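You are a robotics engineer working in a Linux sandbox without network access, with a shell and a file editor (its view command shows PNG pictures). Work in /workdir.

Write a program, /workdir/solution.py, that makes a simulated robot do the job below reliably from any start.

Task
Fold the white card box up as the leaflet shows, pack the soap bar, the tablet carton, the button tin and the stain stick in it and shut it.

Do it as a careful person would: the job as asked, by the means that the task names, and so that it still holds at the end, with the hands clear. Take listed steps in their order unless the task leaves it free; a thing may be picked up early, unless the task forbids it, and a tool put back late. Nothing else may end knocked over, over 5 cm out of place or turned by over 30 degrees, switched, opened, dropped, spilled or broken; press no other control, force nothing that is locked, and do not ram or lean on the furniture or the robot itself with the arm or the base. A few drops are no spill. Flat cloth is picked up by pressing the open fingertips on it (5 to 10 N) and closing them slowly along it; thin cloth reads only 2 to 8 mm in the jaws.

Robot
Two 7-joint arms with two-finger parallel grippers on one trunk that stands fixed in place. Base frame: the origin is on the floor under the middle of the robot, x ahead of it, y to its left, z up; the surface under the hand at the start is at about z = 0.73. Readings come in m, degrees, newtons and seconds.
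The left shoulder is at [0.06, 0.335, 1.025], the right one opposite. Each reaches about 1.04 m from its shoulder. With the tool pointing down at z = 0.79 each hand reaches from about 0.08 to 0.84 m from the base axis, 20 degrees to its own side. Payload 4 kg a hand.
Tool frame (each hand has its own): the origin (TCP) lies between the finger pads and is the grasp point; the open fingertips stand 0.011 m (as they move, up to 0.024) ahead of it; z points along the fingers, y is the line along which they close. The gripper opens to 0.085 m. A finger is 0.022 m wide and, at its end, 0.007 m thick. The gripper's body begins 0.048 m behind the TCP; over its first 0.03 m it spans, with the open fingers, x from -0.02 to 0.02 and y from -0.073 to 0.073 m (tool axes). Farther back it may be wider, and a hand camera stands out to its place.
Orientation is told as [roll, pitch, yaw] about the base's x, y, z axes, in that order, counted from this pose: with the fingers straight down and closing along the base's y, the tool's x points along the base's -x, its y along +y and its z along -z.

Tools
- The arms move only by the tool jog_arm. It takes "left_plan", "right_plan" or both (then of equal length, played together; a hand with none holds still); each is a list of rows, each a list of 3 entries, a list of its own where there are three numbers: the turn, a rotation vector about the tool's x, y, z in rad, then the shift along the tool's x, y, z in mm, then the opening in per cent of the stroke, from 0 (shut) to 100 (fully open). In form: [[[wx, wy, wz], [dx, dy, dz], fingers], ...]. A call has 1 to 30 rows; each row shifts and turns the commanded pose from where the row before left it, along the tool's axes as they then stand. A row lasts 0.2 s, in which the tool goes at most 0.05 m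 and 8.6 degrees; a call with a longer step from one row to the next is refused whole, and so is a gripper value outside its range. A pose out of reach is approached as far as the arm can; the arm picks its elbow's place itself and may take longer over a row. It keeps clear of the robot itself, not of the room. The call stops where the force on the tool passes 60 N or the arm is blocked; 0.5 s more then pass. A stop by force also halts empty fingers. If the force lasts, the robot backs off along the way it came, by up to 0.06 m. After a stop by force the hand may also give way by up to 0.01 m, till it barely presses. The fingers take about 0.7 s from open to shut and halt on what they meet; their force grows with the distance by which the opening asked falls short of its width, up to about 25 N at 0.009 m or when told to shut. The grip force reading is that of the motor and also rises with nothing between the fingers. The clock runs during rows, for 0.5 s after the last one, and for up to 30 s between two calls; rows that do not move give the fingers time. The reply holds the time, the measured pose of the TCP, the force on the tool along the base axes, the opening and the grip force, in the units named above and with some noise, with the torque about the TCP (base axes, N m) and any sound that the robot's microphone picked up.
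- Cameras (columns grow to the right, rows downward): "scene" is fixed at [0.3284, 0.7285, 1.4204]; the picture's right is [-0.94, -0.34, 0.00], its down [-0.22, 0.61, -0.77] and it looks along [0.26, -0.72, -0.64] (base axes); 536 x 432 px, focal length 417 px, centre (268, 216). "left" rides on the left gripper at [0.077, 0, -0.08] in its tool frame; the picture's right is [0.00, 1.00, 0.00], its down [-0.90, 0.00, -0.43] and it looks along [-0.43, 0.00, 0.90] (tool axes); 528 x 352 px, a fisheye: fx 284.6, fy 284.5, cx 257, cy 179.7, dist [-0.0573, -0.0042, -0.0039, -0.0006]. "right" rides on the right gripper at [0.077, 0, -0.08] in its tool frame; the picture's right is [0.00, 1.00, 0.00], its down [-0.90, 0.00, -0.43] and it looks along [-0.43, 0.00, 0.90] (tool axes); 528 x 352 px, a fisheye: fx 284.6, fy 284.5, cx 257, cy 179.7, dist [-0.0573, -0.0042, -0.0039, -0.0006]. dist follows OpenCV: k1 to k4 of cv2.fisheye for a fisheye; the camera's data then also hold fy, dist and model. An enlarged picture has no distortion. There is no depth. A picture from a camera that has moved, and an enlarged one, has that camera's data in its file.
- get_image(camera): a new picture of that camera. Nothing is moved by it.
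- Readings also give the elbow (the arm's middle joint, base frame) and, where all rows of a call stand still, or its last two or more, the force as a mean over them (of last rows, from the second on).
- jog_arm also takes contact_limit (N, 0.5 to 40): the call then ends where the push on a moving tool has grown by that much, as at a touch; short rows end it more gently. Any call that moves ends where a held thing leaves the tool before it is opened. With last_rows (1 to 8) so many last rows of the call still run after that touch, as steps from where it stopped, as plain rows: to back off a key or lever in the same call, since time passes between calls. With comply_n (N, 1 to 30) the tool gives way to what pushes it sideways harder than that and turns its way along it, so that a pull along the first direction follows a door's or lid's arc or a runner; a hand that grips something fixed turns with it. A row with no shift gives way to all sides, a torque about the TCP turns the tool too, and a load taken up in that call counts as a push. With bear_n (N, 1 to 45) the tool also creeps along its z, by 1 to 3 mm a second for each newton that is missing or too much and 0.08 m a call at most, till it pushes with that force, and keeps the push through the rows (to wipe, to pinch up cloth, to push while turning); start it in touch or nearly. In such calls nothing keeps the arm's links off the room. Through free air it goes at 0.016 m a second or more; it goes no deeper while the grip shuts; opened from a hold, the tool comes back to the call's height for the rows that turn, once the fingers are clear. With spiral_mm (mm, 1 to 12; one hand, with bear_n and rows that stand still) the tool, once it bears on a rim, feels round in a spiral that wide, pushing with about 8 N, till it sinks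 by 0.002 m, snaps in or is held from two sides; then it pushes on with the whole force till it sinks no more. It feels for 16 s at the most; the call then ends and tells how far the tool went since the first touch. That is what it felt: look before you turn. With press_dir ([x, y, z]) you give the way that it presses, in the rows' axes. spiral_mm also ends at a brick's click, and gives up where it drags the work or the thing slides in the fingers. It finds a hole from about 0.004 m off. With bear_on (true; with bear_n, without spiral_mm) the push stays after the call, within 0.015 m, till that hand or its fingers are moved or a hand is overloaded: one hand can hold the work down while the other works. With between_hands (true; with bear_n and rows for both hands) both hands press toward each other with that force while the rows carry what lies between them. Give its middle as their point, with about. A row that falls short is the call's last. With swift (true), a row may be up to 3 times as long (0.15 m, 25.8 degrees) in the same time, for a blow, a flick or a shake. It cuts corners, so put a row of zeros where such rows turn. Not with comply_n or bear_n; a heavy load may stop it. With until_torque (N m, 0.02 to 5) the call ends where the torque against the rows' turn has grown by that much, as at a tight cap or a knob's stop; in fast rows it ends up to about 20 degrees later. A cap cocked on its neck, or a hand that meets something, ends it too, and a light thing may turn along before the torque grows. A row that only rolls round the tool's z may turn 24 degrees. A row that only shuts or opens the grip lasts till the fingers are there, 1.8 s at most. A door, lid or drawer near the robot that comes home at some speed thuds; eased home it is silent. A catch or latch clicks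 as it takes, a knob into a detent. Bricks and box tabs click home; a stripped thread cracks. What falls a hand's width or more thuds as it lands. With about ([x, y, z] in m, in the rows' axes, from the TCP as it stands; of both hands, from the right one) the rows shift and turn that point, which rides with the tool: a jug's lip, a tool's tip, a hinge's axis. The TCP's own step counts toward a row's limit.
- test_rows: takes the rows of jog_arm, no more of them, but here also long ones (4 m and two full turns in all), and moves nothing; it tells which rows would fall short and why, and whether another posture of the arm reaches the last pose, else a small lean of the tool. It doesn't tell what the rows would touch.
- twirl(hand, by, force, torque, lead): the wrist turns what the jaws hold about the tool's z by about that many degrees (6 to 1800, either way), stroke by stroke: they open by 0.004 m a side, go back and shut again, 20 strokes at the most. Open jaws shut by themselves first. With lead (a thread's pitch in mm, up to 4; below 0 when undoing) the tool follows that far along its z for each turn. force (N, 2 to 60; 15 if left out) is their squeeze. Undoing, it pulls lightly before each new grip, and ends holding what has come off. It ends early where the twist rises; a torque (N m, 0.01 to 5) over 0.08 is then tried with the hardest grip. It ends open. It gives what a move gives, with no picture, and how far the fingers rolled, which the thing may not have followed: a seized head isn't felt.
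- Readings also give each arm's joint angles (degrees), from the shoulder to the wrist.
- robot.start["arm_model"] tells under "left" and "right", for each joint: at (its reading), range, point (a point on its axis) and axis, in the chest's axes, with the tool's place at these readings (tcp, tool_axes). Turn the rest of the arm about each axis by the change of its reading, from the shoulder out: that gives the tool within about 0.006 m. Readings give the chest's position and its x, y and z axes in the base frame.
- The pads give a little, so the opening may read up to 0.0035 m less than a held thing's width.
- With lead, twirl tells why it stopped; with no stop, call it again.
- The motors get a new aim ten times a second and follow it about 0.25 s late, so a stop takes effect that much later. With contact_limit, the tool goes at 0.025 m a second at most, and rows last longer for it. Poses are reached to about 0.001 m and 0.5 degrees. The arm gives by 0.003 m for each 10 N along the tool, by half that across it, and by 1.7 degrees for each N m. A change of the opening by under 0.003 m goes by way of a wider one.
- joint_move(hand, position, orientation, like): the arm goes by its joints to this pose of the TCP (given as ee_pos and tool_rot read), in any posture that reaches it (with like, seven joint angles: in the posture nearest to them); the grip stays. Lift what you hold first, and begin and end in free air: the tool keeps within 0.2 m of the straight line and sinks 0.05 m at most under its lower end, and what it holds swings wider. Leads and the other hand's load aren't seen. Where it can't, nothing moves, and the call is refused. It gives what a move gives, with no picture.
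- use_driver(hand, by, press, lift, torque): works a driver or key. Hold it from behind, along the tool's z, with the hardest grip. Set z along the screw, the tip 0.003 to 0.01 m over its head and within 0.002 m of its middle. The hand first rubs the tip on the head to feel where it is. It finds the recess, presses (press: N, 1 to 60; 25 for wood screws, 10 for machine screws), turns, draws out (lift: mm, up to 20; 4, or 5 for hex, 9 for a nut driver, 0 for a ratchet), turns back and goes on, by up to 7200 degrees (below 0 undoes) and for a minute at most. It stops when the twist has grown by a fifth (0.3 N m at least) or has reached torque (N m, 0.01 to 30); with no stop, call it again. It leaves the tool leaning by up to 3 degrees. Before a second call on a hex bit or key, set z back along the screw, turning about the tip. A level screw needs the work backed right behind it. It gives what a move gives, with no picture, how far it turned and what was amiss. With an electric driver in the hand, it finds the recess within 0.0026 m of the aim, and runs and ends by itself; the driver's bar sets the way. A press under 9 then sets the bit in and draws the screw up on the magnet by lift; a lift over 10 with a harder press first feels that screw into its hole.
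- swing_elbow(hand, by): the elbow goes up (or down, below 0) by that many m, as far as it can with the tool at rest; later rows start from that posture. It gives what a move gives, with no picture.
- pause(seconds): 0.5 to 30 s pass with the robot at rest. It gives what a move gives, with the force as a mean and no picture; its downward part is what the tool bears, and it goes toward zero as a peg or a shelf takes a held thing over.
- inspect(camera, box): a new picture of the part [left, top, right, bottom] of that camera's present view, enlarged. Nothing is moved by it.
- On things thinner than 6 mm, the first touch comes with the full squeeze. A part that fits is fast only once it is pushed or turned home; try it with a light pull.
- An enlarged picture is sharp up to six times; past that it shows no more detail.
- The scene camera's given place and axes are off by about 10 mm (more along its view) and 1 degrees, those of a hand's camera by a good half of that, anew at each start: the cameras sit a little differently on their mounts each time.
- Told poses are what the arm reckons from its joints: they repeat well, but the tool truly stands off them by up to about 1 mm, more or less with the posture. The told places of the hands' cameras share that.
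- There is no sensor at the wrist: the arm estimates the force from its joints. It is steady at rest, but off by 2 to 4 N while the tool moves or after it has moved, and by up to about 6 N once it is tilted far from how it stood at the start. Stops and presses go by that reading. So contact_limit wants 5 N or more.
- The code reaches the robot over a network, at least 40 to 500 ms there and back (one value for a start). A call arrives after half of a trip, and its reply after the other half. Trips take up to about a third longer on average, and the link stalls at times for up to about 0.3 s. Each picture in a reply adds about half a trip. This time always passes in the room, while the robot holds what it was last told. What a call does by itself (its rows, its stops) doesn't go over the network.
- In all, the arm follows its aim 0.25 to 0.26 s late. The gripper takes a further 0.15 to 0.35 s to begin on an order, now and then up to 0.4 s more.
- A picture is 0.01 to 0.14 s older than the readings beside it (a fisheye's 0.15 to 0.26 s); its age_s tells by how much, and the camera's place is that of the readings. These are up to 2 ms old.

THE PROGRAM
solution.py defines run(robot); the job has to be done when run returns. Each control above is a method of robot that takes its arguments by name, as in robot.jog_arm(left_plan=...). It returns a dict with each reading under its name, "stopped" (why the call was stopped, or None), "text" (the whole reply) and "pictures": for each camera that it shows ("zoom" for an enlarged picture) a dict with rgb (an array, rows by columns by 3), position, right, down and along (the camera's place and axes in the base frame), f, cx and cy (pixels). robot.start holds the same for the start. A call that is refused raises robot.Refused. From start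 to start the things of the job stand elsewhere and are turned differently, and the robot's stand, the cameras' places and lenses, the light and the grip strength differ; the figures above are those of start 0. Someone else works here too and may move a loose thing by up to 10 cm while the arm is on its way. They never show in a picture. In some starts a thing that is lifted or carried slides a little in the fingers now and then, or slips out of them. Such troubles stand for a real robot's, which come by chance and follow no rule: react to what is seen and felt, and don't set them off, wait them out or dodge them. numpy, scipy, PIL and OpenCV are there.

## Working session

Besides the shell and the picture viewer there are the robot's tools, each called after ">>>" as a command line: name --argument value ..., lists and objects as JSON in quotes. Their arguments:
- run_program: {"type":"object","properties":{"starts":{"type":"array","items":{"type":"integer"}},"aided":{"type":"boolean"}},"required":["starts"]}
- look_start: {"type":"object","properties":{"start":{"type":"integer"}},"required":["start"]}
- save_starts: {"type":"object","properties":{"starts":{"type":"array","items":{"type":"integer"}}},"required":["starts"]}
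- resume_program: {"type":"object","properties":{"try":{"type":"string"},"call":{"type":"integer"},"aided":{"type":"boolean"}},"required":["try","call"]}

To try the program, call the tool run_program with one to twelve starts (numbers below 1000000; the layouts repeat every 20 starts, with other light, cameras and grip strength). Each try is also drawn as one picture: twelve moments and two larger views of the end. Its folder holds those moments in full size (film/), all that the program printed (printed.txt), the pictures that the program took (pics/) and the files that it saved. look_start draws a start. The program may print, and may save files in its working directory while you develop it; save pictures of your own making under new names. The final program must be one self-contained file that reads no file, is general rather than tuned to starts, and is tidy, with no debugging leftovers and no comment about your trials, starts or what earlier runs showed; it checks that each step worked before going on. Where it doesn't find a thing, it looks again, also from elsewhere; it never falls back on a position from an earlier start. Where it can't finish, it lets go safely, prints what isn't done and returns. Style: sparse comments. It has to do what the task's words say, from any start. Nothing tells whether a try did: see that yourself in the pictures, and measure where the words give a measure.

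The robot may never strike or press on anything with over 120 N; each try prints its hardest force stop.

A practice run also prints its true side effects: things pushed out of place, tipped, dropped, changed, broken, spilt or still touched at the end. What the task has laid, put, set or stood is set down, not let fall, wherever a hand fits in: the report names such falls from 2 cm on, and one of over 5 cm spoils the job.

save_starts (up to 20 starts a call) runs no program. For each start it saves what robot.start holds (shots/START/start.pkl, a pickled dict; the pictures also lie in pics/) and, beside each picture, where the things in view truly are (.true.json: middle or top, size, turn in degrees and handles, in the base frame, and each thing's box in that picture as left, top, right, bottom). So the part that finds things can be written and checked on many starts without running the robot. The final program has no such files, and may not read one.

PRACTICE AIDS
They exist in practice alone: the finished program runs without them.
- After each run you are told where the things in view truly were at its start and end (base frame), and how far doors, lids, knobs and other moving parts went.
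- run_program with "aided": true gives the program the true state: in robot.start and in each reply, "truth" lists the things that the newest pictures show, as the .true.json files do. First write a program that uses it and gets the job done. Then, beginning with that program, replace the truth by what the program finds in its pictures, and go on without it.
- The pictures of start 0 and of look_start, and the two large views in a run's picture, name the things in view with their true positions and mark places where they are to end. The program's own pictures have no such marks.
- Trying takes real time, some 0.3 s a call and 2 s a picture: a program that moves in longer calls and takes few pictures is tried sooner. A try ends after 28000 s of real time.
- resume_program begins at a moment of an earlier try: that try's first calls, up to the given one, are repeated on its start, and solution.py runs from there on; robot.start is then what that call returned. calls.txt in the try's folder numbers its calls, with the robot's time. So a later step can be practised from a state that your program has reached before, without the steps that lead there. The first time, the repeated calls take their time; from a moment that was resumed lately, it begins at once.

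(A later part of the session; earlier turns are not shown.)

View /workdir/runs/028_start400/film.png

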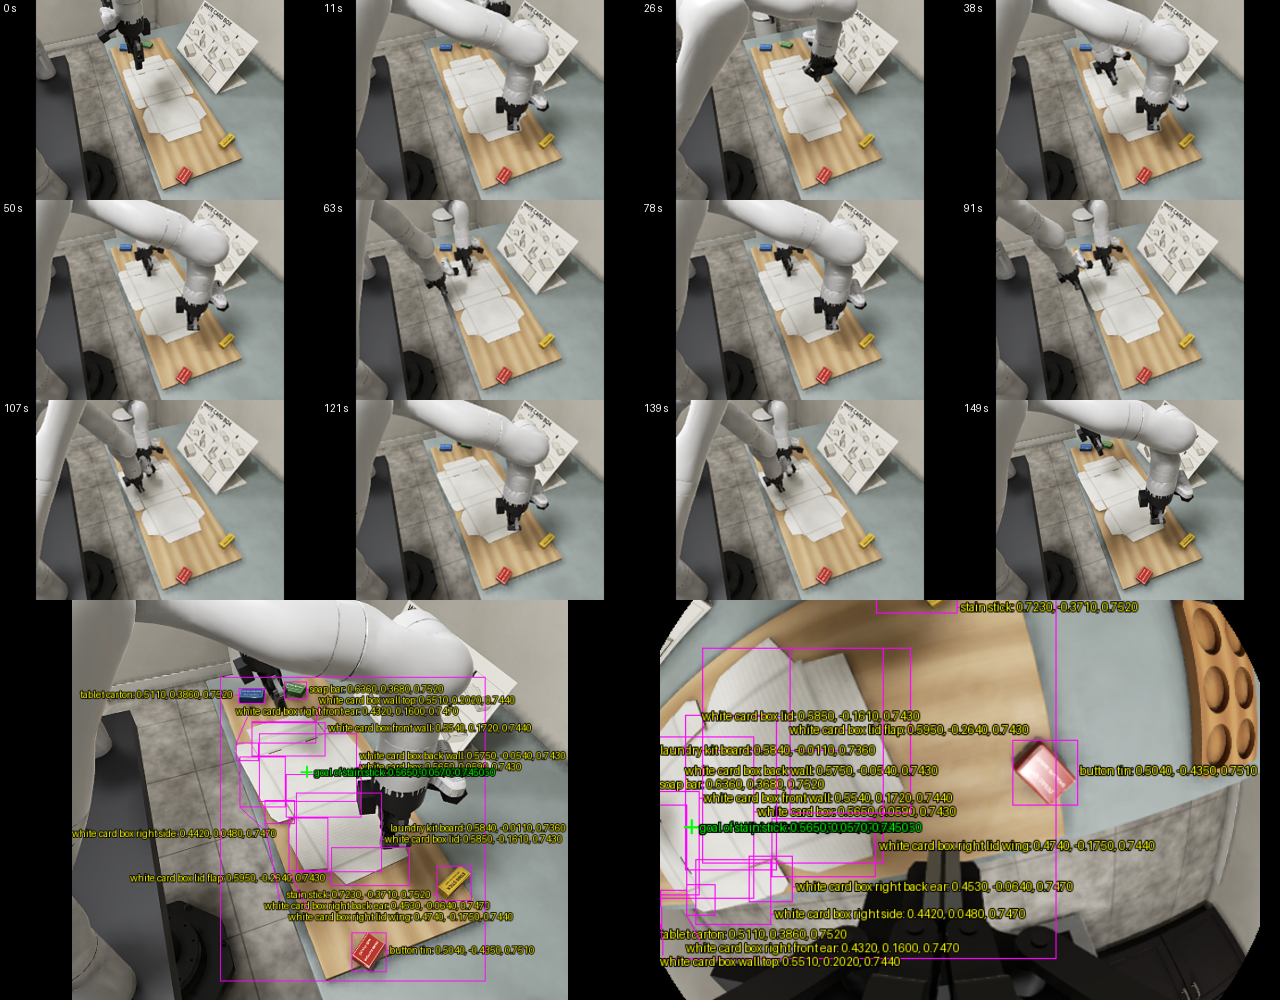

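```bash
cd /workdir; sed -n 1,420p solution.py
```

```text
"""Fold the card box up, pack the four things in it and shut it.

Lengths are in mm and angles in degrees. The box frame has its origin on the board under the
middle of the base panel: X points away from the robot, Y to the front wall and Z up.
A hand's pose is [x, y, z, yaw, lean along x, lean along y, opening in %] in the base frame.
"""
from collections import namedtuple
from copy import copy

import cv2
import numpy as np
from scipy.ndimage import map_coordinates
from scipy.optimize import least_squares
from scipy.spatial.transform import Rotation

LEFT, RIGHT = 1, -1
FAR, NEAR = 1, -1
FRONT, BACK = 1, -1
HAND = {LEFT: 'left', RIGHT: 'right'}

STROKE = 0.85
WRIST = 309
CAMERA = (77, 0, -104)
TABLE = 730
BOARD = (165, 440, 12)
OVERHANG = 10
LID_SLOPE = 54

Item = namedtuple('Item', 'name size bevel hues vivid hint place')
ITEMS = [
    Item('soap bar', (68, 44, 20), 3.5, (60, 175), 9, 300, (36, 30)),
    Item('tablet carton', (70, 46, 20), 0.5, (197, 260), 6, 300, (-35, 28)),
    Item('button tin', (56, 40, 18), 1.5, (-22, 24), 7, -450, (-41, -42)),
    Item('stain stick', (72, 26, 20), 0.5, (37, 75), 3, -450, (14, -45)),
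]


class Hitch(Exception):
    """A step went wrong and may be tried again."""


class GiveUp(Exception):
    """A step can't be done."""


# ---------------------------------------------------------------- geometry

def sin(angle):
    return np.sin(np.radians(angle))


def cos(angle):
    return np.cos(np.radians(angle))


def vec(*values):
    return np.array(values, float)


def turn(*rotation):
    return Rotation.from_rotvec(np.radians(rotation)).as_matrix()


def wrap(angle, period=360):
    return (angle + period / 2) % period - period / 2


class Frame:
    def __init__(self, origin, yaw):
        self.origin, self.yaw, self.axes = vec(*origin), yaw, turn(0, 0, yaw)

    def out(self, points):
        return np.asarray(points, float) @ self.axes.T + self.origin

    def into(self, points):
        return (points - self.origin) @ self.axes

    def moved(self, x, y, yaw):
        return Frame(self.out((x, y, 0)), self.yaw + yaw)


# ---------------------------------------------------------------- the blank

Panel = namedtuple('Panel', 'parent hinge outward outline')


def side(s):
    return ('far' if s == FAR else 'near') + ' side'


def wing(s):
    return ('far' if s == FAR else 'near') + ' wing'


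def ear(s, e):
    return side(s) + (' front ear' if e == FRONT else ' back ear')


def oblong(x0, x1, y0, y1):
    return [(x0, y0), (x1, y0), (x1, y1), (x0, y1)]


def blank():
    rows = [
        ('base', None, (0, 0), (0, 0), oblong(-96.5, 96.5, -86.5, 86.5)),
        ('front wall', 'base', (0, 86.5), (0, 1), oblong(-98, 98, 86.5, 139.5)),
        ('wall top', 'front wall', (0, 139.5), (0, 1), oblong(-95, 95, 139.5, 146.5)),
        ('inner wall', 'wall top', (0, 146.5), (0, 1), [(-94.5, 146.5), (94.5, 146.5), (91.5, 198), (-91.5, 198)]),
        ('back wall', 'base', (0, -86.5), (0, -1), oblong(-96, 96, -139.5, -86.5)),
        ('lid', 'back wall', (0, -139.5), (0, -1), oblong(-92, 92, -302.5, -139.5)),
        ('flap', 'lid', (0, -302.5), (0, -1), [(-88.5, -302.5), (88.5, -302.5), (77, -348.5), (-77, -348.5)]),
    ]
    ear_shape = np.array([(100, 83.5), (148.3, 83.5), (148.3, 123), (138.3, 143.5), (100, 143.5)])
    wing_shape = np.array([(92, -144.5), (108, -151), (118.5, -161), (128, -176), (137.5, -198), (137.5, -280),
                           (92, -297.5)])
    for s in (NEAR, FAR):
        rows.append((side(s), 'base', (s * 96.5, 0), (s, 0), oblong(s * 96.5, s * 150, -83.5, 83.5)))
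        rows.append((wing(s), 'lid', (s * 92, 0), (s, 0), wing_shape * (s, 1)))
        rows += [(ear(s, e), side(s), (0, e * 83.5), (0, e), ear_shape * (s, e)) for e in (FRONT, BACK)]
    return {name: Panel(parent, vec(*hinge, 0), vec(*outward, 0), cv2.convexHull(np.float32(outline))[:, 0])
            for name, parent, hinge, outward, outline in rows}


def trace(outline, spacing=4):
    """Points along an outline, and its direction at each."""
    corners = np.c_[outline, np.zeros(len(outline))]
    points, tangents = [], []
    for a, b in zip(corners, np.roll(corners, -1, 0)):
        length = np.linalg.norm(b - a)
        for share in np.arange(3, length - 2, spacing) / length:
            points.append(a + (b - a) * share)
            tangents.append((b - a) / length)
    return np.array(points), np.array(tangents)


def border(name):
    """A panel's traced outline, and for each point the panel that is hinged on there."""
    points, tangents = trace(PANELS[name].outline)
    neighbours = np.full(len(points), None)
    for other, panel in PANELS.items():
        if panel.parent and name in (other, panel.parent):
            on_hinge = abs((points - panel.hinge) @ panel.outward) < 0.5
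            neighbours[on_hinge] = panel.parent if other == name else other
    return points, tangents, neighbours


PANELS = blank()
BORDERS = {name: border(name) for name in PANELS}
EARS = [(FAR, BACK), (FAR, FRONT), (NEAR, BACK), (NEAR, FRONT)]
LID_PARTS = ['back wall', 'lid', 'flap', wing(NEAR), wing(FAR)]
FRONT_PARTS = {'front wall': 90, 'wall top': 90, 'inner wall': 90}


def placed_panels(angles):
    places = {'base': (np.eye(3), vec(0, 0, 1.5))}
    for name, panel in list(PANELS.items())[1:]:
        axes, origin = places[panel.parent]
        fold = turn(*np.cross(panel.outward, (0, 0, 1)) * angles[name])
        places[name] = (axes @ fold, origin + axes @ (panel.hinge - fold @ panel.hinge))
    return places


def card_edges(angles, eye, names):
    """The edges of these panels that show against the wood or as a brown cut, with the card on their left."""
    places = placed_panels(angles)
    facing = {name: np.sign((eye - origin) @ axes[:, 2]) for name, (axes, origin) in places.items()}
    points, tangents, cuts = [], [], []
    for name in names:
        local, along, neighbours = BORDERS[name]
        shown = np.array([facing.get(other) != facing[name] for other in neighbours])
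        axes, origin = places[name]
        outward, free = np.cross(along[shown], (0, 0, 1)) @ axes.T, np.equal(neighbours[shown], None)
        points.append((local[shown] + (0, 0, 1.5 * facing[name])) @ axes.T + origin + 1.5 * outward * ~free[:, None])
        tangents.append(along[shown] @ axes.T * facing[name])
        sight = eye - points[-1]
        cuts.append(free & ((outward * sight).sum(1) > 0.5 * np.linalg.norm(sight, axis=1)))
    points, tangents, cuts = map(np.concatenate, (points, tangents, cuts))
    clear = np.ones(len(points), bool)
    for name, (axes, origin) in places.items():
        start, end = (points - origin) @ axes, (eye - origin) @ axes
        share = start[:, 2] / (start[:, 2] - end[2] + 1e-9)
        corners = PANELS[name].outline
        hit = (start + (end - start) * share[:, None])[:, None, :2] - corners
        run = np.roll(corners, -1, 0) - corners
        inside = (run[:, 0] * hit[..., 1] > run[:, 1] * hit[..., 0] + 1).all(1)
        clear &= ~(inside & (share < 1) & (~cuts | (share > 0.015)))
    return points[clear], tangents[clear]


def on_lid(x, along, off, back, lid=0, tilt=0):
    """A point `along` the lid from its hinge and `off` it on its inner side."""
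    def way(angle):
        return vec(0, -cos(angle), sin(angle))
    slope = tilt + back + lid
    return (vec(x, 88, 0) + 174.5 * way(tilt) + 1.5 * way(tilt + 90) + 53 * way(tilt + back)
            + along * way(slope) + off * way(slope + 90))


# ---------------------------------------------------------------- seeing

class View:
    """A hand camera's picture. `mount` is the camera's shift and turn from where it is told to sit."""

    def __init__(self, hand, picture, mount):
        self.hand, self.picture, self.mount = hand, picture, mount
        self.rgb = cv2.GaussianBlur(np.float32(picture['rgb']), (0, 0), 0.7)
        # Blue against red: high on the card, low on wood and cut edges, and the same in shadow.
        self.tint = np.log((self.rgb[..., 2] + 15) / (self.rgb[..., 0] + 15))
        self.focal = vec(picture['f'], picture['fy'])
        self.centre = vec(picture['cx'], picture['cy'])

    def place(self):
        axes = np.array([self.picture[key] for key in ('right', 'down', 'along')], float)
        return vec(*self.picture['position']) * 1000 + self.mount[:3] @ axes, turn(*self.mount[3:]) @ axes

    def bend(self, angle):
        return angle * (1 + angle ** 2 * np.polyval(self.picture['dist'][::-1], angle ** 2))

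    def project(self, points):
        eye, axes = self.place()
        local = (points - eye) @ axes.T
        radius = np.hypot(local[..., :1], local[..., 1:2]) + 1e-9
        return self.centre + self.focal * local[..., :2] * self.bend(np.arctan2(radius, local[..., 2:])) / radius

    def rays(self, pixels):
        flat = (pixels - self.centre) / self.focal
        radius = np.linalg.norm(flat, axis=1, keepdims=True) + 1e-9
        angles = np.linspace(0, 1.3, 300)
        angle = np.interp(radius, self.bend(angles), angles)
        return np.c_[flat / radius * np.sin(angle), np.cos(angle)] @ self.place()[1]

    def shows(self, pixels):
        """Which pixels lie in the lens's circle and beside the shut fingers."""
        x, y = np.moveaxis(pixels - self.centre, -1, 0)
        height = self.rgb.shape[0]
        framed = (np.hypot(x, y) < 250) & (abs(pixels[..., 1] - height / 2) < height / 2 - 5)
        return framed & ~((y > 42) & (abs(x) < 32 + 0.9 * (y - 42)))

    def edges(self, frame, points, tangents):
        """Pixels and outward normals of edge points."""
        pixels = self.project(frame.out(points))
        run = self.project(frame.out(points + tangents)) - pixels
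        return pixels, run[:, ::-1] * (-1, 1) / (np.linalg.norm(run, axis=1, keepdims=True) + 1e-9)

    def drops(self, pixels, normals, reach):
        """How steeply the tint falls outward, every half pixel within `reach` of each edge point."""
        steps = np.arange(-reach - 1, reach + 1.1, 0.5)
        at = pixels[:, None] + normals[:, None] * steps[:, None]
        values = map_coordinates(self.tint, [at[..., 1], at[..., 0]], order=1, mode='nearest')
        return values[:, :-4] - values[:, 4:]

    def support(self, frame, edges):
        """Near 1 where the picture shows these edges, near 0 where it doesn't."""
        pixels, normals = self.edges(frame, *edges)
        seen = self.shows(pixels)
        drops = np.maximum(self.drops(pixels[seen], normals[seen], 3), 1e-3)
        near = (drops[:, 4:9] * (0.93, 0.99, 1, 0.99, 0.93)).max(1)
        return (np.tanh(near / 0.05) * (near / drops.max(1)) ** 3).sum() / max(len(near), 12)

    def search(self, frame, edges, span, swing, step):
        """The frame within `span` and `swing` of this one whose edges lie best on the picture."""
        points, tangents = (part[::len(edges[0]) // 130 + 1] for part in edges)
        soft = cv2.GaussianBlur(self.tint, (0, 0), step / 3)
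        line = np.arange(-span, span + 1, step)
        shifts = np.stack(np.meshgrid(line, line, [0]), -1).reshape(-1, 3)
        best = (-np.inf, frame)
        for yaw in np.arange(-swing, swing + 0.1, step / 3):
            turned = frame.moved(0, 0, yaw)
            across = self.edges(turned, points, tangents)[1] * step * 0.6
            pixels = self.project(turned.out(points) + shifts[:, None])
            inner, outer = (cv2.remap(soft, np.float32(pixels + sign * across), None, cv2.INTER_LINEAR,
                                      borderMode=cv2.BORDER_REPLICATE) for sign in (-1, 1))
            score = (np.tanh((inner - outer) / 0.2) * self.shows(pixels)).sum(1)
            if score.max() > best[0]:
                best = (score.max(), Frame(turned.origin + shifts[score.argmax()], turned.yaw))
        return best[1]

    def matches(self, frame, edges, reach):
        """Edge points with the nearest edge pixel in the picture and a weighted normal for each."""
        pixels, normals = self.edges(frame, *edges)
        drops = self.drops(pixels, normals, reach)
        offsets = np.linspace(-reach, reach, drops.shape[1])
        peak = (drops * (1 - 0.4 * (offsets / reach) ** 2)).argmax(1)
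        weights = np.maximum(drops, 1e-4) ** 4 * (abs(offsets - offsets[peak, None]) < 1.6)
        found = pixels + normals * (weights @ offsets / weights.sum(1))[:, None]
        strength = drops[np.arange(len(peak)), peak]
        good = self.shows(pixels) & (strength > 0.05) & (abs(offsets[peak]) < reach)
        return edges[0][good], found[good], (normals * np.tanh(strength / 0.15)[:, None])[good]


def align(frame, sights, mounts=(), reaches=(5, 3, 2)):
    """Fit the frame, and the given camera mounts in place, to pairs of a view and its edges."""
    def apply(x):
        for mount, values in zip(mounts, x[3:].reshape(-1, 6)):
            mount[:] = values
        return frame.moved(*x[:3])

    def misfit(x):
        moved = apply(x)
        gaps = [((view.project(moved.out(points)) - found) * normals).sum(1)
                for view, (points, found, normals) in pairs]
        return np.concatenate(gaps + [x / leeway])

    leeway = vec(30, 30, 10, *(2, 2, 2, 0.25, 0.25, 0.25) * len(mounts))
    x = np.concatenate([np.zeros(3), *mounts])
    for reach in reaches:
        pairs = [(view, view.matches(apply(x), edges, reach)) for view, edges in sights]
        x = least_squares(misfit, x, loss='soft_l1', f_scale=0.4, x_scale=leeway, max_nfev=15).x
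    return apply(x)


Found = namedtuple('Found', 'centre yaw floor score')


def block(item):
    """The corners of the item's bevelled block, which lies on the origin."""
    signs = vec(*[(x, y, z) for x, y in oblong(-1, 1, -1, 1) for z in (-1, 1)])
    halves = vec(*item.size) / 2 - item.bevel * (1 - np.eye(3))
    return (signs * halves[:, None]).reshape(-1, 3) + (0, 0, item.size[2] / 2)


def fit_block(view, frame, item, span):
    """Fit the outline of an item that lies about at the frame. Gives its frame and its support."""
    def outline():
        eye = frame.into(view.place()[0])
        rays = block(item) - eye
        return trace(cv2.convexHull(np.float32(eye - rays * eye[2] / rays[:, 2:])[:, :2].copy())[:, 0], 3)

    for span, reaches in ((span, (4,)), (3, (4, 3, 2))):
        frame = align(view.search(frame, outline(), span, 15, 3), [(view, outline())], reaches=reaches)
    return frame, view.support(frame, outline())


def item_tints(view, item, white):
    """How much each pixel has the item's colour, and how much it has that colour or is washed out by glare."""
    rgb = np.float32(view.rgb / white + 0.08)
    hue, saturation, value = cv2.split(cv2.cvtColor(rgb, cv2.COLOR_RGB2HSV))
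    depth = np.ptp(item.hues) / 2 - abs(wrap(hue - np.mean(item.hues))) + 30 * np.maximum(0, saturation - 0.45)
    colour = np.clip(saturation * np.minimum(value / 0.35, 1) * np.minimum(depth / item.vivid, 2.4) - 0.15, 0, 1)
    glare = np.clip((rgb.min(2) - 0.92) / 0.2, 0, 1)
    return [cv2.morphologyEx(np.float32(tint), cv2.MORPH_CLOSE, np.ones((7, 7)))
            for tint in (colour, np.maximum(colour, glare))]


def patches(view, colour, box, height):
    """Middle and yaw of each item-sized patch of colour, taken to lie at this height in the box frame."""
    eye = box.into(view.place()[0])
    mask = np.uint8(cv2.GaussianBlur(colour, (0, 0), 2) > 0.4)
    blobs = sorted(cv2.findContours(mask, cv2.RETR_EXTERNAL, cv2.CHAIN_APPROX_NONE)[0], key=len, reverse=True)
    for blob in blobs[:6]:
        rays = view.rays(blob[:, 0]) @ box.axes
        centre, sides, yaw = cv2.minAreaRect(np.float32(eye + rays * (height - eye[2]) / rays[:, 2:])[:, :2].copy())
        if min(sides) > 12 and 22 < max(sides) < 130:
            yield vec(*centre), yaw


def find_item(view, item, white, box, floor_at, expected=None):
    """Where the item lies in the box frame, if the view shows it."""
    colour, glared = item_tints(view, item, white)
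    seeds = [(expected.centre, expected.yaw, 9)] if expected else []
    seeds += [(centre, yaw + quarter, 21) for centre, yaw in patches(view, colour, box, 15) for quarter in (0, 90)]
    best, tinted = Found(None, 0, 0, 0), copy(view)
    for centre, yaw, span in seeds:
        floor = floor_at(centre)
        if floor is not None and best.score < 0.85:
            tinted.tint = 0.5 * (colour if floor > 0 else glared)
            frame, score = fit_block(tinted, Frame(box.out((*centre, floor)), box.yaw + yaw), item, span)
            if not expected:
                score *= view.shows(view.project(frame.out(block(item)))).mean()
            if score > best.score:
                best = Found(box.into(frame.origin)[:2], frame.yaw - box.yaw, floor, score)
    return best if best.score > 0.48 else None


# ---------------------------------------------------------------- moving

def tool_axes(pose):
    return turn(pose[5], -pose[4], 0) @ turn(0, 0, pose[3]) @ np.diag([-1., 1, -1])


def tip_length(opening):
    return 24 - 57.15 + np.sqrt(57.15 ** 2 - (opening * STROKE / 2 - 5) ** 2)


def fingertip(pose):
    return pose[:3] + tool_axes(pose)[:, 2] * tip_length(pose[6])


def arm_span(hand, pose):
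    return pose[:3] - WRIST * tool_axes(pose)[:, 2] - (60, 335 * hand, 1025)


def in_reach(hand, pose, margin=12):
    return 250 + margin < np.linalg.norm(arm_span(hand, pose)) < 730 - margin * 0.7


def leant_into_reach(hand, pose, margin=0, free=(1, 1)):
    """The pose, leant about the fingertips as far as the arm needs."""
    pose, tip = pose.copy(), fingertip(pose)
    for _ in range(60):
        if in_reach(hand, pose, margin):
            break
        span = arm_span(hand, pose)
        way = span[:2] * free
        pose[4:6] += way / np.linalg.norm(way) * np.sign(np.linalg.norm(span) - 500)
        pose[:3] += tip - fingertip(pose)
    return pose


def interpolate(start, way, step, swing):
    rows = []
    for end in way:
        gap = end - start
        count = max(np.linalg.norm(gap[:3]) / step, (abs(gap[3]) * 1.02 + np.linalg.norm(gap[4:6])) / swing)
        count = max(1, int(count + 0.999))
        rows += [start + gap * (i + 1) / count for i in range(count)]
        start = end
    return rows
```

```bash
cd /workdir; sed -n 420,820p solution.py
```

```text
class Arms:
    """Moves the hands through poses and keeps track of where they were told to be."""

    def __init__(self, robot):
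        self.robot, self.reading = robot, robot.start
        self.clicks = self.moves = 0
        self.aim = {}
        for hand in HAND:
            roll = self.reading[HAND[hand] + '_joint angles'][6]
            self.aim[hand] = vec(0, 0, 0, hand * (150 - roll), 0, 0, min(100, self.width(hand) / STROKE))
            self.aim[hand] = self.measured(hand)

    def call(self, control, **arguments):
        reply = getattr(self.robot, control)(**arguments)
        self.clicks += sum(line.count('click') for line in reply['text'].splitlines() if line.startswith('heard'))
        if 'left_ee_pos' in reply:
            self.reading = reply
        return reply

    def width(self, hand):
        return self.reading[HAND[hand] + '_width'] * 1000

    def measured(self, hand):
        tilt = Rotation.from_euler('xyz', self.reading[HAND[hand] + '_tool_rot'], degrees=True).as_matrix()
        down = -tilt[:, 2]
        lean = down[:2] / (np.hypot(*down[:2]) + 1e-12) * np.degrees(np.arccos(min(1, -down[2])))
        level = turn(-lean[1], lean[0], 0) @ tilt
        yaw = self.aim[hand][3]
        yaw += wrap(np.degrees(np.arctan2(level[1, 0], level[0, 0])) - yaw)
        return vec(*np.multiply(self.reading[HAND[hand] + '_ee_pos'], 1000), yaw, *lean, self.aim[hand][6])

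    def play(self, ways, step=45, swing=8.4, **options):
        """Take each hand through its poses. Tells whether a touch ended the move early."""
        rows = {}
        for hand, way in ways.items():
            poses = [leant_into_reach(hand, pose) for pose in interpolate(self.aim[hand], way, step, swing)]
            rows[hand] = interpolate(self.aim[hand], poses, 49, 8.5)
        count = max(map(len, rows.values()))
        self.moves += 1
        for first in range(0, count, 30):
            plans, aims = {}, dict(self.aim)
            for hand, poses in rows.items():
                plan = plans[HAND[hand] + '_plan'] = []
                for pose in (poses + poses[-1:] * count)[first:min(count, first + 30)]:
                    axes = tool_axes(aims[hand])
                    plan.append([Rotation.from_matrix(axes.T @ tool_axes(pose)).as_rotvec().tolist(),
                                 ((pose - aims[hand])[:3] @ axes).tolist(), float(np.clip(pose[6], 0, 100))])
                    aims[hand] = pose
            reply = self.call('jog_arm', **plans, **options)
            self.aim = aims
            if reply['stopped'] or 'out of reach' in reply['text']:
                self.aim = {hand: self.measured(hand) for hand in HAND}
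                if reply['stopped'] and 'contact_limit' in options:
                    return True
                raise Hitch(reply['stopped'] or 'a pose is out of reach')
        return False

    def go(self, hand, *way, **options):
        return self.play({hand: way}, **options)

    def recentre(self, hand):
        """Take up the drift between the aim and the readings of a hand at rest in free air."""
        self.aim[hand] = vec(*(0.3 * self.aim[hand] + 0.7 * self.measured(hand))[:3], *self.aim[hand][3:])

    def grip(self, hand, opening):
        self.go(hand, vec(*self.aim[hand][:6], opening))

    def pause(self, seconds):
        self.call('pause', seconds=seconds)


# ---------------------------------------------------------------- the job

class Job:
    def __init__(self, robot):
        self.arms = Arms(robot)
        self.box = Frame((500, 90, TABLE + BOARD[2]), 0)
        self.board = None
        self.angles = dict.fromkeys(PANELS, 0)
        self.mounts = {hand: np.zeros(6) for hand in HAND}
        self.white = {}
        self.view = self.viewed_at = None
        self.creased = set()
        self.laid = set()
        self.found = self.carrying = None
        self.retries = 0

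    # ---- poses in the box frame

    def pose(self, point, yaw, lean=(0, 0), opening=0, offset=(0, 0, 0)):
        """The pose that puts the fingertips, or a spot at `offset` from them, at the point."""
        pose = vec(0, 0, 0, yaw + self.box.yaw, *self.box.axes[:2, :2] @ lean, opening)
        pose[:3] = self.box.out(point) - tool_axes(pose) @ (vec(*offset) + (0, 0, tip_length(opening)))
        return pose

    def lean_for(self, hand, point, lean, free=(1, 1)):
        return leant_into_reach(hand, self.pose(point, 0, lean), 12, free)[4:6] @ self.box.axes[:2, :2]

    def shifted(self, hand, shift, opening=None):
        aim = self.arms.aim[hand]
        return vec(*aim[:3] + self.box.axes @ shift, *aim[3:6], aim[6] if opening is None else opening)

    def tip(self, hand):
        return self.box.into(fingertip(self.arms.measured(hand)))

    def route(self, hand, goal, height=100):
        """A way to the goal that passes over the walls and the open lid."""
        ends = [self.arms.aim[hand], goal]
        tips = self.box.into(np.array([fingertip(pose) for pose in ends]))
        if self.angles['back wall'] > 15 and tips[:, 1].min() < -100 and tips[:, 1].max() > -290:
            height = 240
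        lifts = [vec(0, 0, max(0, height - tip[2]), 0, 0, 0, 0) for tip in tips]
        return [pose + lift for pose, lift in zip(ends, lifts) if lift.any()] + [goal]

    def travel(self, hand, goal, height=100, **options):
        self.arms.go(hand, *self.route(hand, goal, height), **options)

    def park(self, hand):
        goal = self.pose((-30, 300 if hand == LEFT else -410, 170), hand * 200)
        if np.linalg.norm((goal - self.arms.aim[hand])[:3]) > 70:
            self.travel(hand, goal)

    def make_room(self, yaw, x=0):
        self.travel(LEFT, self.pose((x, 140, 140), yaw, (0, -12)))

    def let_go(self, hand, height=65):
        self.arms.grip(hand, 45)
        self.arms.go(hand, self.shifted(hand, (0, 0, height)))

    def pinch(self, hand, above, pose, thickness, what):
        """Come down over a wall with open fingers and shut them on it."""
        self.travel(hand, above, 80)
        self.arms.go(hand, vec(*pose[:2], pose[2] + 2, *pose[3:6], above[6]), pose)
        self.arms.grip(hand, 0)
        if abs(self.arms.width(hand) - thickness) > 2:
            raise Hitch(f'the fingers did not get the {what}')

    # ---- looking

    def photograph(self, hand, spot, height, yaw, clear=True):
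        """A view from above the spot, with the other hand out of the way."""
        pose = self.pose((*spot, height), yaw, -12 * vec(cos(yaw), sin(yaw)), 0, CAMERA)
        if clear:
            self.park(-hand)
        self.arms.go(hand, *self.route(hand, pose), pose)
        if clear:
            self.arms.recentre(-hand)
        return self.snapshot(hand)

    def snapshot(self, hand):
        picture = self.arms.call('get_image', camera=HAND[hand])['pictures'][HAND[hand]]
        self.arms.recentre(hand)
        return View(hand, picture, self.mounts[hand])

    def edges(self, view, names, **changes):
        return card_edges({**self.angles, **changes}, self.box.into(view.place()[0]), names)

    def locate(self, view, names, *searches):
        """The box frame that suits the view best. Later searches run only while the match is poor."""
        edges = self.edges(view, names)
        best, most = None, 0.5
        for search in searches:
            if most < 0.75:
                box = align(view.search(self.box, edges, *search), [(view, edges)], [] if self.board else [view.mount])
                if view.support(box, edges) > most:
                    best, most = box, view.support(box, edges)
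        return best

    def landmarks(self):
        """The panels whose angles are sure enough to place the box by."""
        if self.angles['back wall']:
            return [side(NEAR), side(FAR), 'wall top', ear(NEAR, BACK), ear(FAR, BACK)]
        return LID_PARTS + ([] if self.angles['front wall'] else ['inner wall'])

    def look(self, clear=True):
        """Find the box anew, unless nothing has moved since the last look."""
        def photograph(x, rise, yaw):
            height = 380 if self.angles['back wall'] else 330
            return self.photograph(LEFT, (x, -25 if clear else 0), height + rise, yaw, clear)

        if self.viewed_at == self.arms.moves:
            return self.view
        for x, rise, yaw in ((0, 0, 180), (-40, 60, 120), (0, 60, 240)):
            view = photograph(x, rise, yaw)
            box = self.locate(view, self.landmarks(), (21, 6, 3), (132, 30, 6))
            if box:
                self.box = box
                self.view = photograph(0, 0, 180) if rise else view
                self.viewed_at = self.arms.moves
                return self.view
        raise GiveUp('the box is not to be seen')

    def measure(self, name, low, high, also=()):
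        """The angle of a panel in the last view, or 0 if it is not in this range."""
        angles = np.arange(low, high + 1, 1.0)
        scores = [self.view.support(self.box, self.edges(self.view, [name, *also], **{name: angle}))
                  for angle in angles]
        if max(scores) < 0.52:
            return 0
        self.angles[name] = angles[np.argmax(np.convolve(np.pad(scores, 1, 'edge'), (1, 2, 1), 'valid'))]
        return self.angles[name]

    def survey(self):
        """Find the blank and the board, feel their height and learn how the cameras sit."""
        for spot in ((0, -60), (-100, -60), (80, -60), (0, 140), (0, -220)):
            box = self.locate(self.photograph(LEFT, spot, 410, 0), PANELS, (160, 30, 8))
            if box:
                break
        else:
            raise GiveUp('the blank is not to be seen')
        self.box = box
        views = [self.photograph(LEFT, (0, -70), 380, 0), self.photograph(LEFT, (0, 0), 290, 90)]
        self.arms.go(LEFT, self.pose((0, 0, 35), 180))
        if not self.arms.go(LEFT, self.pose((0, 0, -25), 180), step=5, contact_limit=10):
            raise GiveUp('the blank is not to be felt')
        self.box.origin[2] += self.tip(LEFT)[2] - 3
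        views += [self.photograph(RIGHT, (0, -170), height, yaw) for height, yaw in ((330, -90), (220, -270))]
        views += [self.photograph(LEFT, (0, y), height, 180) for y, height in ((-120, 230), (-25, 330))]
        self.box = self.locate(views[-1], PANELS, (132, 30, 6)) or self.box
        self.calibrate(views)
        self.view, self.viewed_at = views[-1], self.arms.moves

    def calibrate(self, views):
        sights = [(view, self.edges(view, PANELS)) for view in views]
        self.box = align(self.box, sights, mounts=list(self.mounts.values()), reaches=(12, 8, 5, 3, 2))
        if min(view.support(self.box, edges) for view, edges in sights) < 0.5:
            raise Hitch('the views of the blank disagree')
        for view in views:
            pixels = view.project(self.box.out([(x, y, 3) for x in range(-70, 71, 10) for y in range(-290, 61, 10)]))
            columns, rows = np.int32(pixels[view.shows(pixels)]).T
            self.white[view.hand] = np.percentile(view.rgb[rows, columns], 60, axis=0)
        rim = trace(oblong(-BOARD[0], BOARD[0], -BOARD[1], BOARD[1])[::-1], 8)
        self.board = views[0].search(self.box.moved(0, -70, 0), rim, 120, 12, 6)
        self.board = align(self.board, [(view, rim) for view in views])

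    def on_board(self, point):
        return self.board.into(self.box.out(point))

    # ---- trying

    def attempt(self, what, done, act, tries=3):
        for self.retries in range(tries):
            if done():
                return
            try:
                act()
            except Hitch as trouble:
                print(f'{what}: {trouble}')
                self.withdraw()
        if not done():
            raise GiveUp(f'{what} did not work')

    def withdraw(self):
        """Set down what is carried, let go and lift the hands."""
        for hand in HAND:
            try:
                if self.carrying == hand and self.arms.width(hand) > 12:
                    self.arms.go(hand, self.shifted(hand, (0, 0, -self.tip(hand)[2])), step=5, contact_limit=7)
                if self.arms.width(hand) > 1.5:
                    self.arms.grip(hand, min(100, (self.arms.width(hand) + 16) / STROKE))
                self.arms.go(hand, self.shifted(hand, (0, 0, np.clip(200 - self.tip(hand)[2], 0, 110))), step=15)
            except Hitch as trouble:
                print(f'letting go: {trouble}')
        self.carrying = None

    # ---- side walls

    def holder(self, hand, x, z):
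        return self.pose((x, hand * 48, z), hand * 180, (0, -hand * 15))

    def take_wall(self, hand, s):
        """Pinch a side wall. Gives the grip as arguments for `pose`."""
        lean = self.lean_for(hand, (s * 96.5, hand * 40, 60), (0, -hand * 12), (0, 1))
        grip = ((s * 96.5, hand * 40, 23), hand * 270, lean)
        self.pinch(hand, self.pose((s * 96.5, hand * 40, 90), *grip[1:], 45), self.pose(*grip), 3, side(s))
        return grip

    def slide_box(self, hand, grip, shift):
        """Slide the pinched box across the board and square it to the board."""
        self.box = Frame(self.box.origin + self.board.axes[:, 0] * shift, self.board.yaw)
        self.arms.go(hand, self.pose(*grip), step=12, swing=3)

    def expose(self, s):
        """Shift the blank till a finger can get under the edge of this side."""
        for _ in range(6):
            self.look()
            shift = s * (BOARD[0] + OVERHANG) - self.on_board((s * 150, s * 35, 0))[0]
            if -4 < s * shift < 3:
                return
            if s == FAR:
                self.make_room(180, 40)
                self.slide_box(RIGHT, self.take_wall(RIGHT, NEAR), shift - 35 * sin(self.box.yaw - self.board.yaw))
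                self.let_go(RIGHT)
            else:
                pull = np.clip(1.45 * shift, -60, 60)
                self.arms.go(LEFT, self.holder(LEFT, 0, 40), self.holder(LEFT, 0, 8), self.holder(LEFT, 0, -3))
                self.arms.go(LEFT, self.holder(LEFT, pull, -3), self.holder(LEFT, pull, 10), step=8)
        raise Hitch('the blank does not slide')

    def fold_side(self, s):
        """One hand holds the base down, the other lifts the side by its edge and creases it well over."""
        self.expose(s)
        arms, hand, other = self.arms, s, -s
        lean = self.lean_for(hand, (s * 170, s * 35, 50), (12 if s == NEAR else -6, -10 * s))

        def at(angle, radius, out=0, up=0):
            point = (s * (96.5 + radius * cos(angle) + 1.5 * sin(angle) + out), s * 35,
                     1.5 + radius * sin(angle) - 1.5 * cos(angle) + up)
            return self.pose(point, -180 if s == NEAR else 0, lean, 0, (11, 0, 0))

        self.make_room(*(180, 0) if s == NEAR else (90, 100))
        arms.play({hand: self.route(hand, at(0, 54, 8, 75), 80), other: self.route(other, self.holder(other, 0, 10))})
        arms.go(other, self.holder(other, 0, -16), step=12)
        arms.go(hand, at(0, 54, 8, 10), at(0, 54, 7, -6), step=30)
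        push = (7 if s == NEAR else 5) + 2 * self.retries
        arms.go(hand, at(0, 54, -push, -6), step=6)
        arms.go(hand, at(10, 54, -push - 1, -6), at(20, 54, -push, -6), at(35, 54, -5, -6), step=6)
        arms.go(hand, *[at(angle, 38) for angle in (60, 75, 90, 110, 130, 145, 157, 168)], step=14)
        arms.pause(6)
        arms.go(hand, at(140, 40), at(110, 42), at(80, 44, 4), at(80, 50, 4, 45), step=25)

    def side_stands(self, s):
        self.look()
        return self.measure(side(s), 50, 125) > 74

    # ---- ears

    def open_ears(self):
        return [(s, e) for s, e in EARS if self.angles[ear(s, e)] < 68]

    def ears_in(self):
        self.look()
        for s in (NEAR, FAR):
            self.measure(side(s), 70, 110)
        for s, e in EARS:
            self.angles[ear(s, e)] = self.measure(ear(s, e), 45, 130)
        return not self.open_ears()

    def fold_ears(self):
        self.make_room(270)
        for index, (s, e) in enumerate(self.open_ears()):
            grip = self.take_wall(-e, s)
            if index == 0:
                offset = self.on_board((0, 0, 0))[0]
                self.slide_box(-e, grip, np.clip(480 - self.box.origin[0], -38 - offset, 20 - offset))
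            self.fold_ear(s, e)
            self.let_go(-e)
            self.arms.go(-e, self.shifted(-e, (0, -e * 60, 0), 0))

    def fold_ear(self, s, e):
        """The hand at that end of the box sweeps the ear in while the other holds its wall."""
        lean = self.lean_for(e, (s * 150, e * 110, 60), (0, -e * 8))
        most, dwell = (156, 5) if e == BACK else (150, 4)

        def at(angle, z=24, gap=0):
            along, normal = vec(-s * sin(angle), e * cos(angle)), vec(-s * cos(angle), -e * sin(angle))
            point = vec(s * 98, e * 83.5) + 40 * along - normal * (1.5 + gap + abs(normal) @ (9, 11))
            return self.pose((*point, z), e * 270, lean)

        self.travel(e, at(-38, 85, 12), 85)
        self.arms.go(e, at(-38, 24, 12), step=30)
        self.arms.go(e, *[at(angle) for angle in (-25, 0, 25, 50, 75, *np.linspace(95, most, 4))], step=16)
        self.arms.pause(dwell)
        self.arms.go(e, at(110), at(72, 24, 8), at(72, 85, 8), step=30)

    # ---- double front wall

    def front_finger(self, y, z, lean, x):
        return self.pose((x, y, z), 180, (0, -lean), 0, (0, 7.5, 0))

    def fold_front(self):
        self.look()
        self.raise_front()
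        self.tuck_inner_wall()
        self.seat_tabs()

    def raise_front(self):
        """Tip the box to get a finger under the front panels, then lift them and lay them over the ears."""
        arms, at = self.arms, self.front_finger

        def under(angle, lean):
            return at(86.5 + 112 * cos(angle) - 22 * sin(lean), 1.5 + 112 * sin(angle) - 22 * cos(lean), lean, -45)

        arms.go(LEFT, at(235, 130, 28, -45))
        self.take_wall(RIGHT, NEAR)
        low = arms.aim[RIGHT]
        tipped = self.shifted(RIGHT, (0, -4, 17)) + (0, 0, 0, 0, 0, 9, 0)
        arms.go(RIGHT, tipped)
        arms.go(LEFT, at(222, 24, 28, -45), at(184, 16, 28, -45), step=30)
        self.angles['front wall'] = 90
        arms.play({LEFT: [under(24, 28), under(30, 26), under(36, 24)],
                   RIGHT: [(tipped + low) / 2, low, low - (0, 0, 3, 0, 0, 0, 0)]})
        arms.go(LEFT, under(50, 20), at(134, 66, 20, -45), at(110, 70, 14, -45), at(92, 74, 10, -45), step=14)
        arms.go(LEFT, at(78, 86, 10, -45), at(60, 87, 12, -35), at(46, 78, 15, -15), step=12)
        arms.go(LEFT, at(40, 67, 18, 10), at(39, 57, 24, 35), at(40, 49, 30, 50), step=12)

    def tuck_inner_wall(self):
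        """The right hand pushes the inner wall down and in while the left backs the front wall."""
        arms, x = self.arms, -32
        lean = self.lean_for(RIGHT, (x, 70, 20), (0, 22))
```

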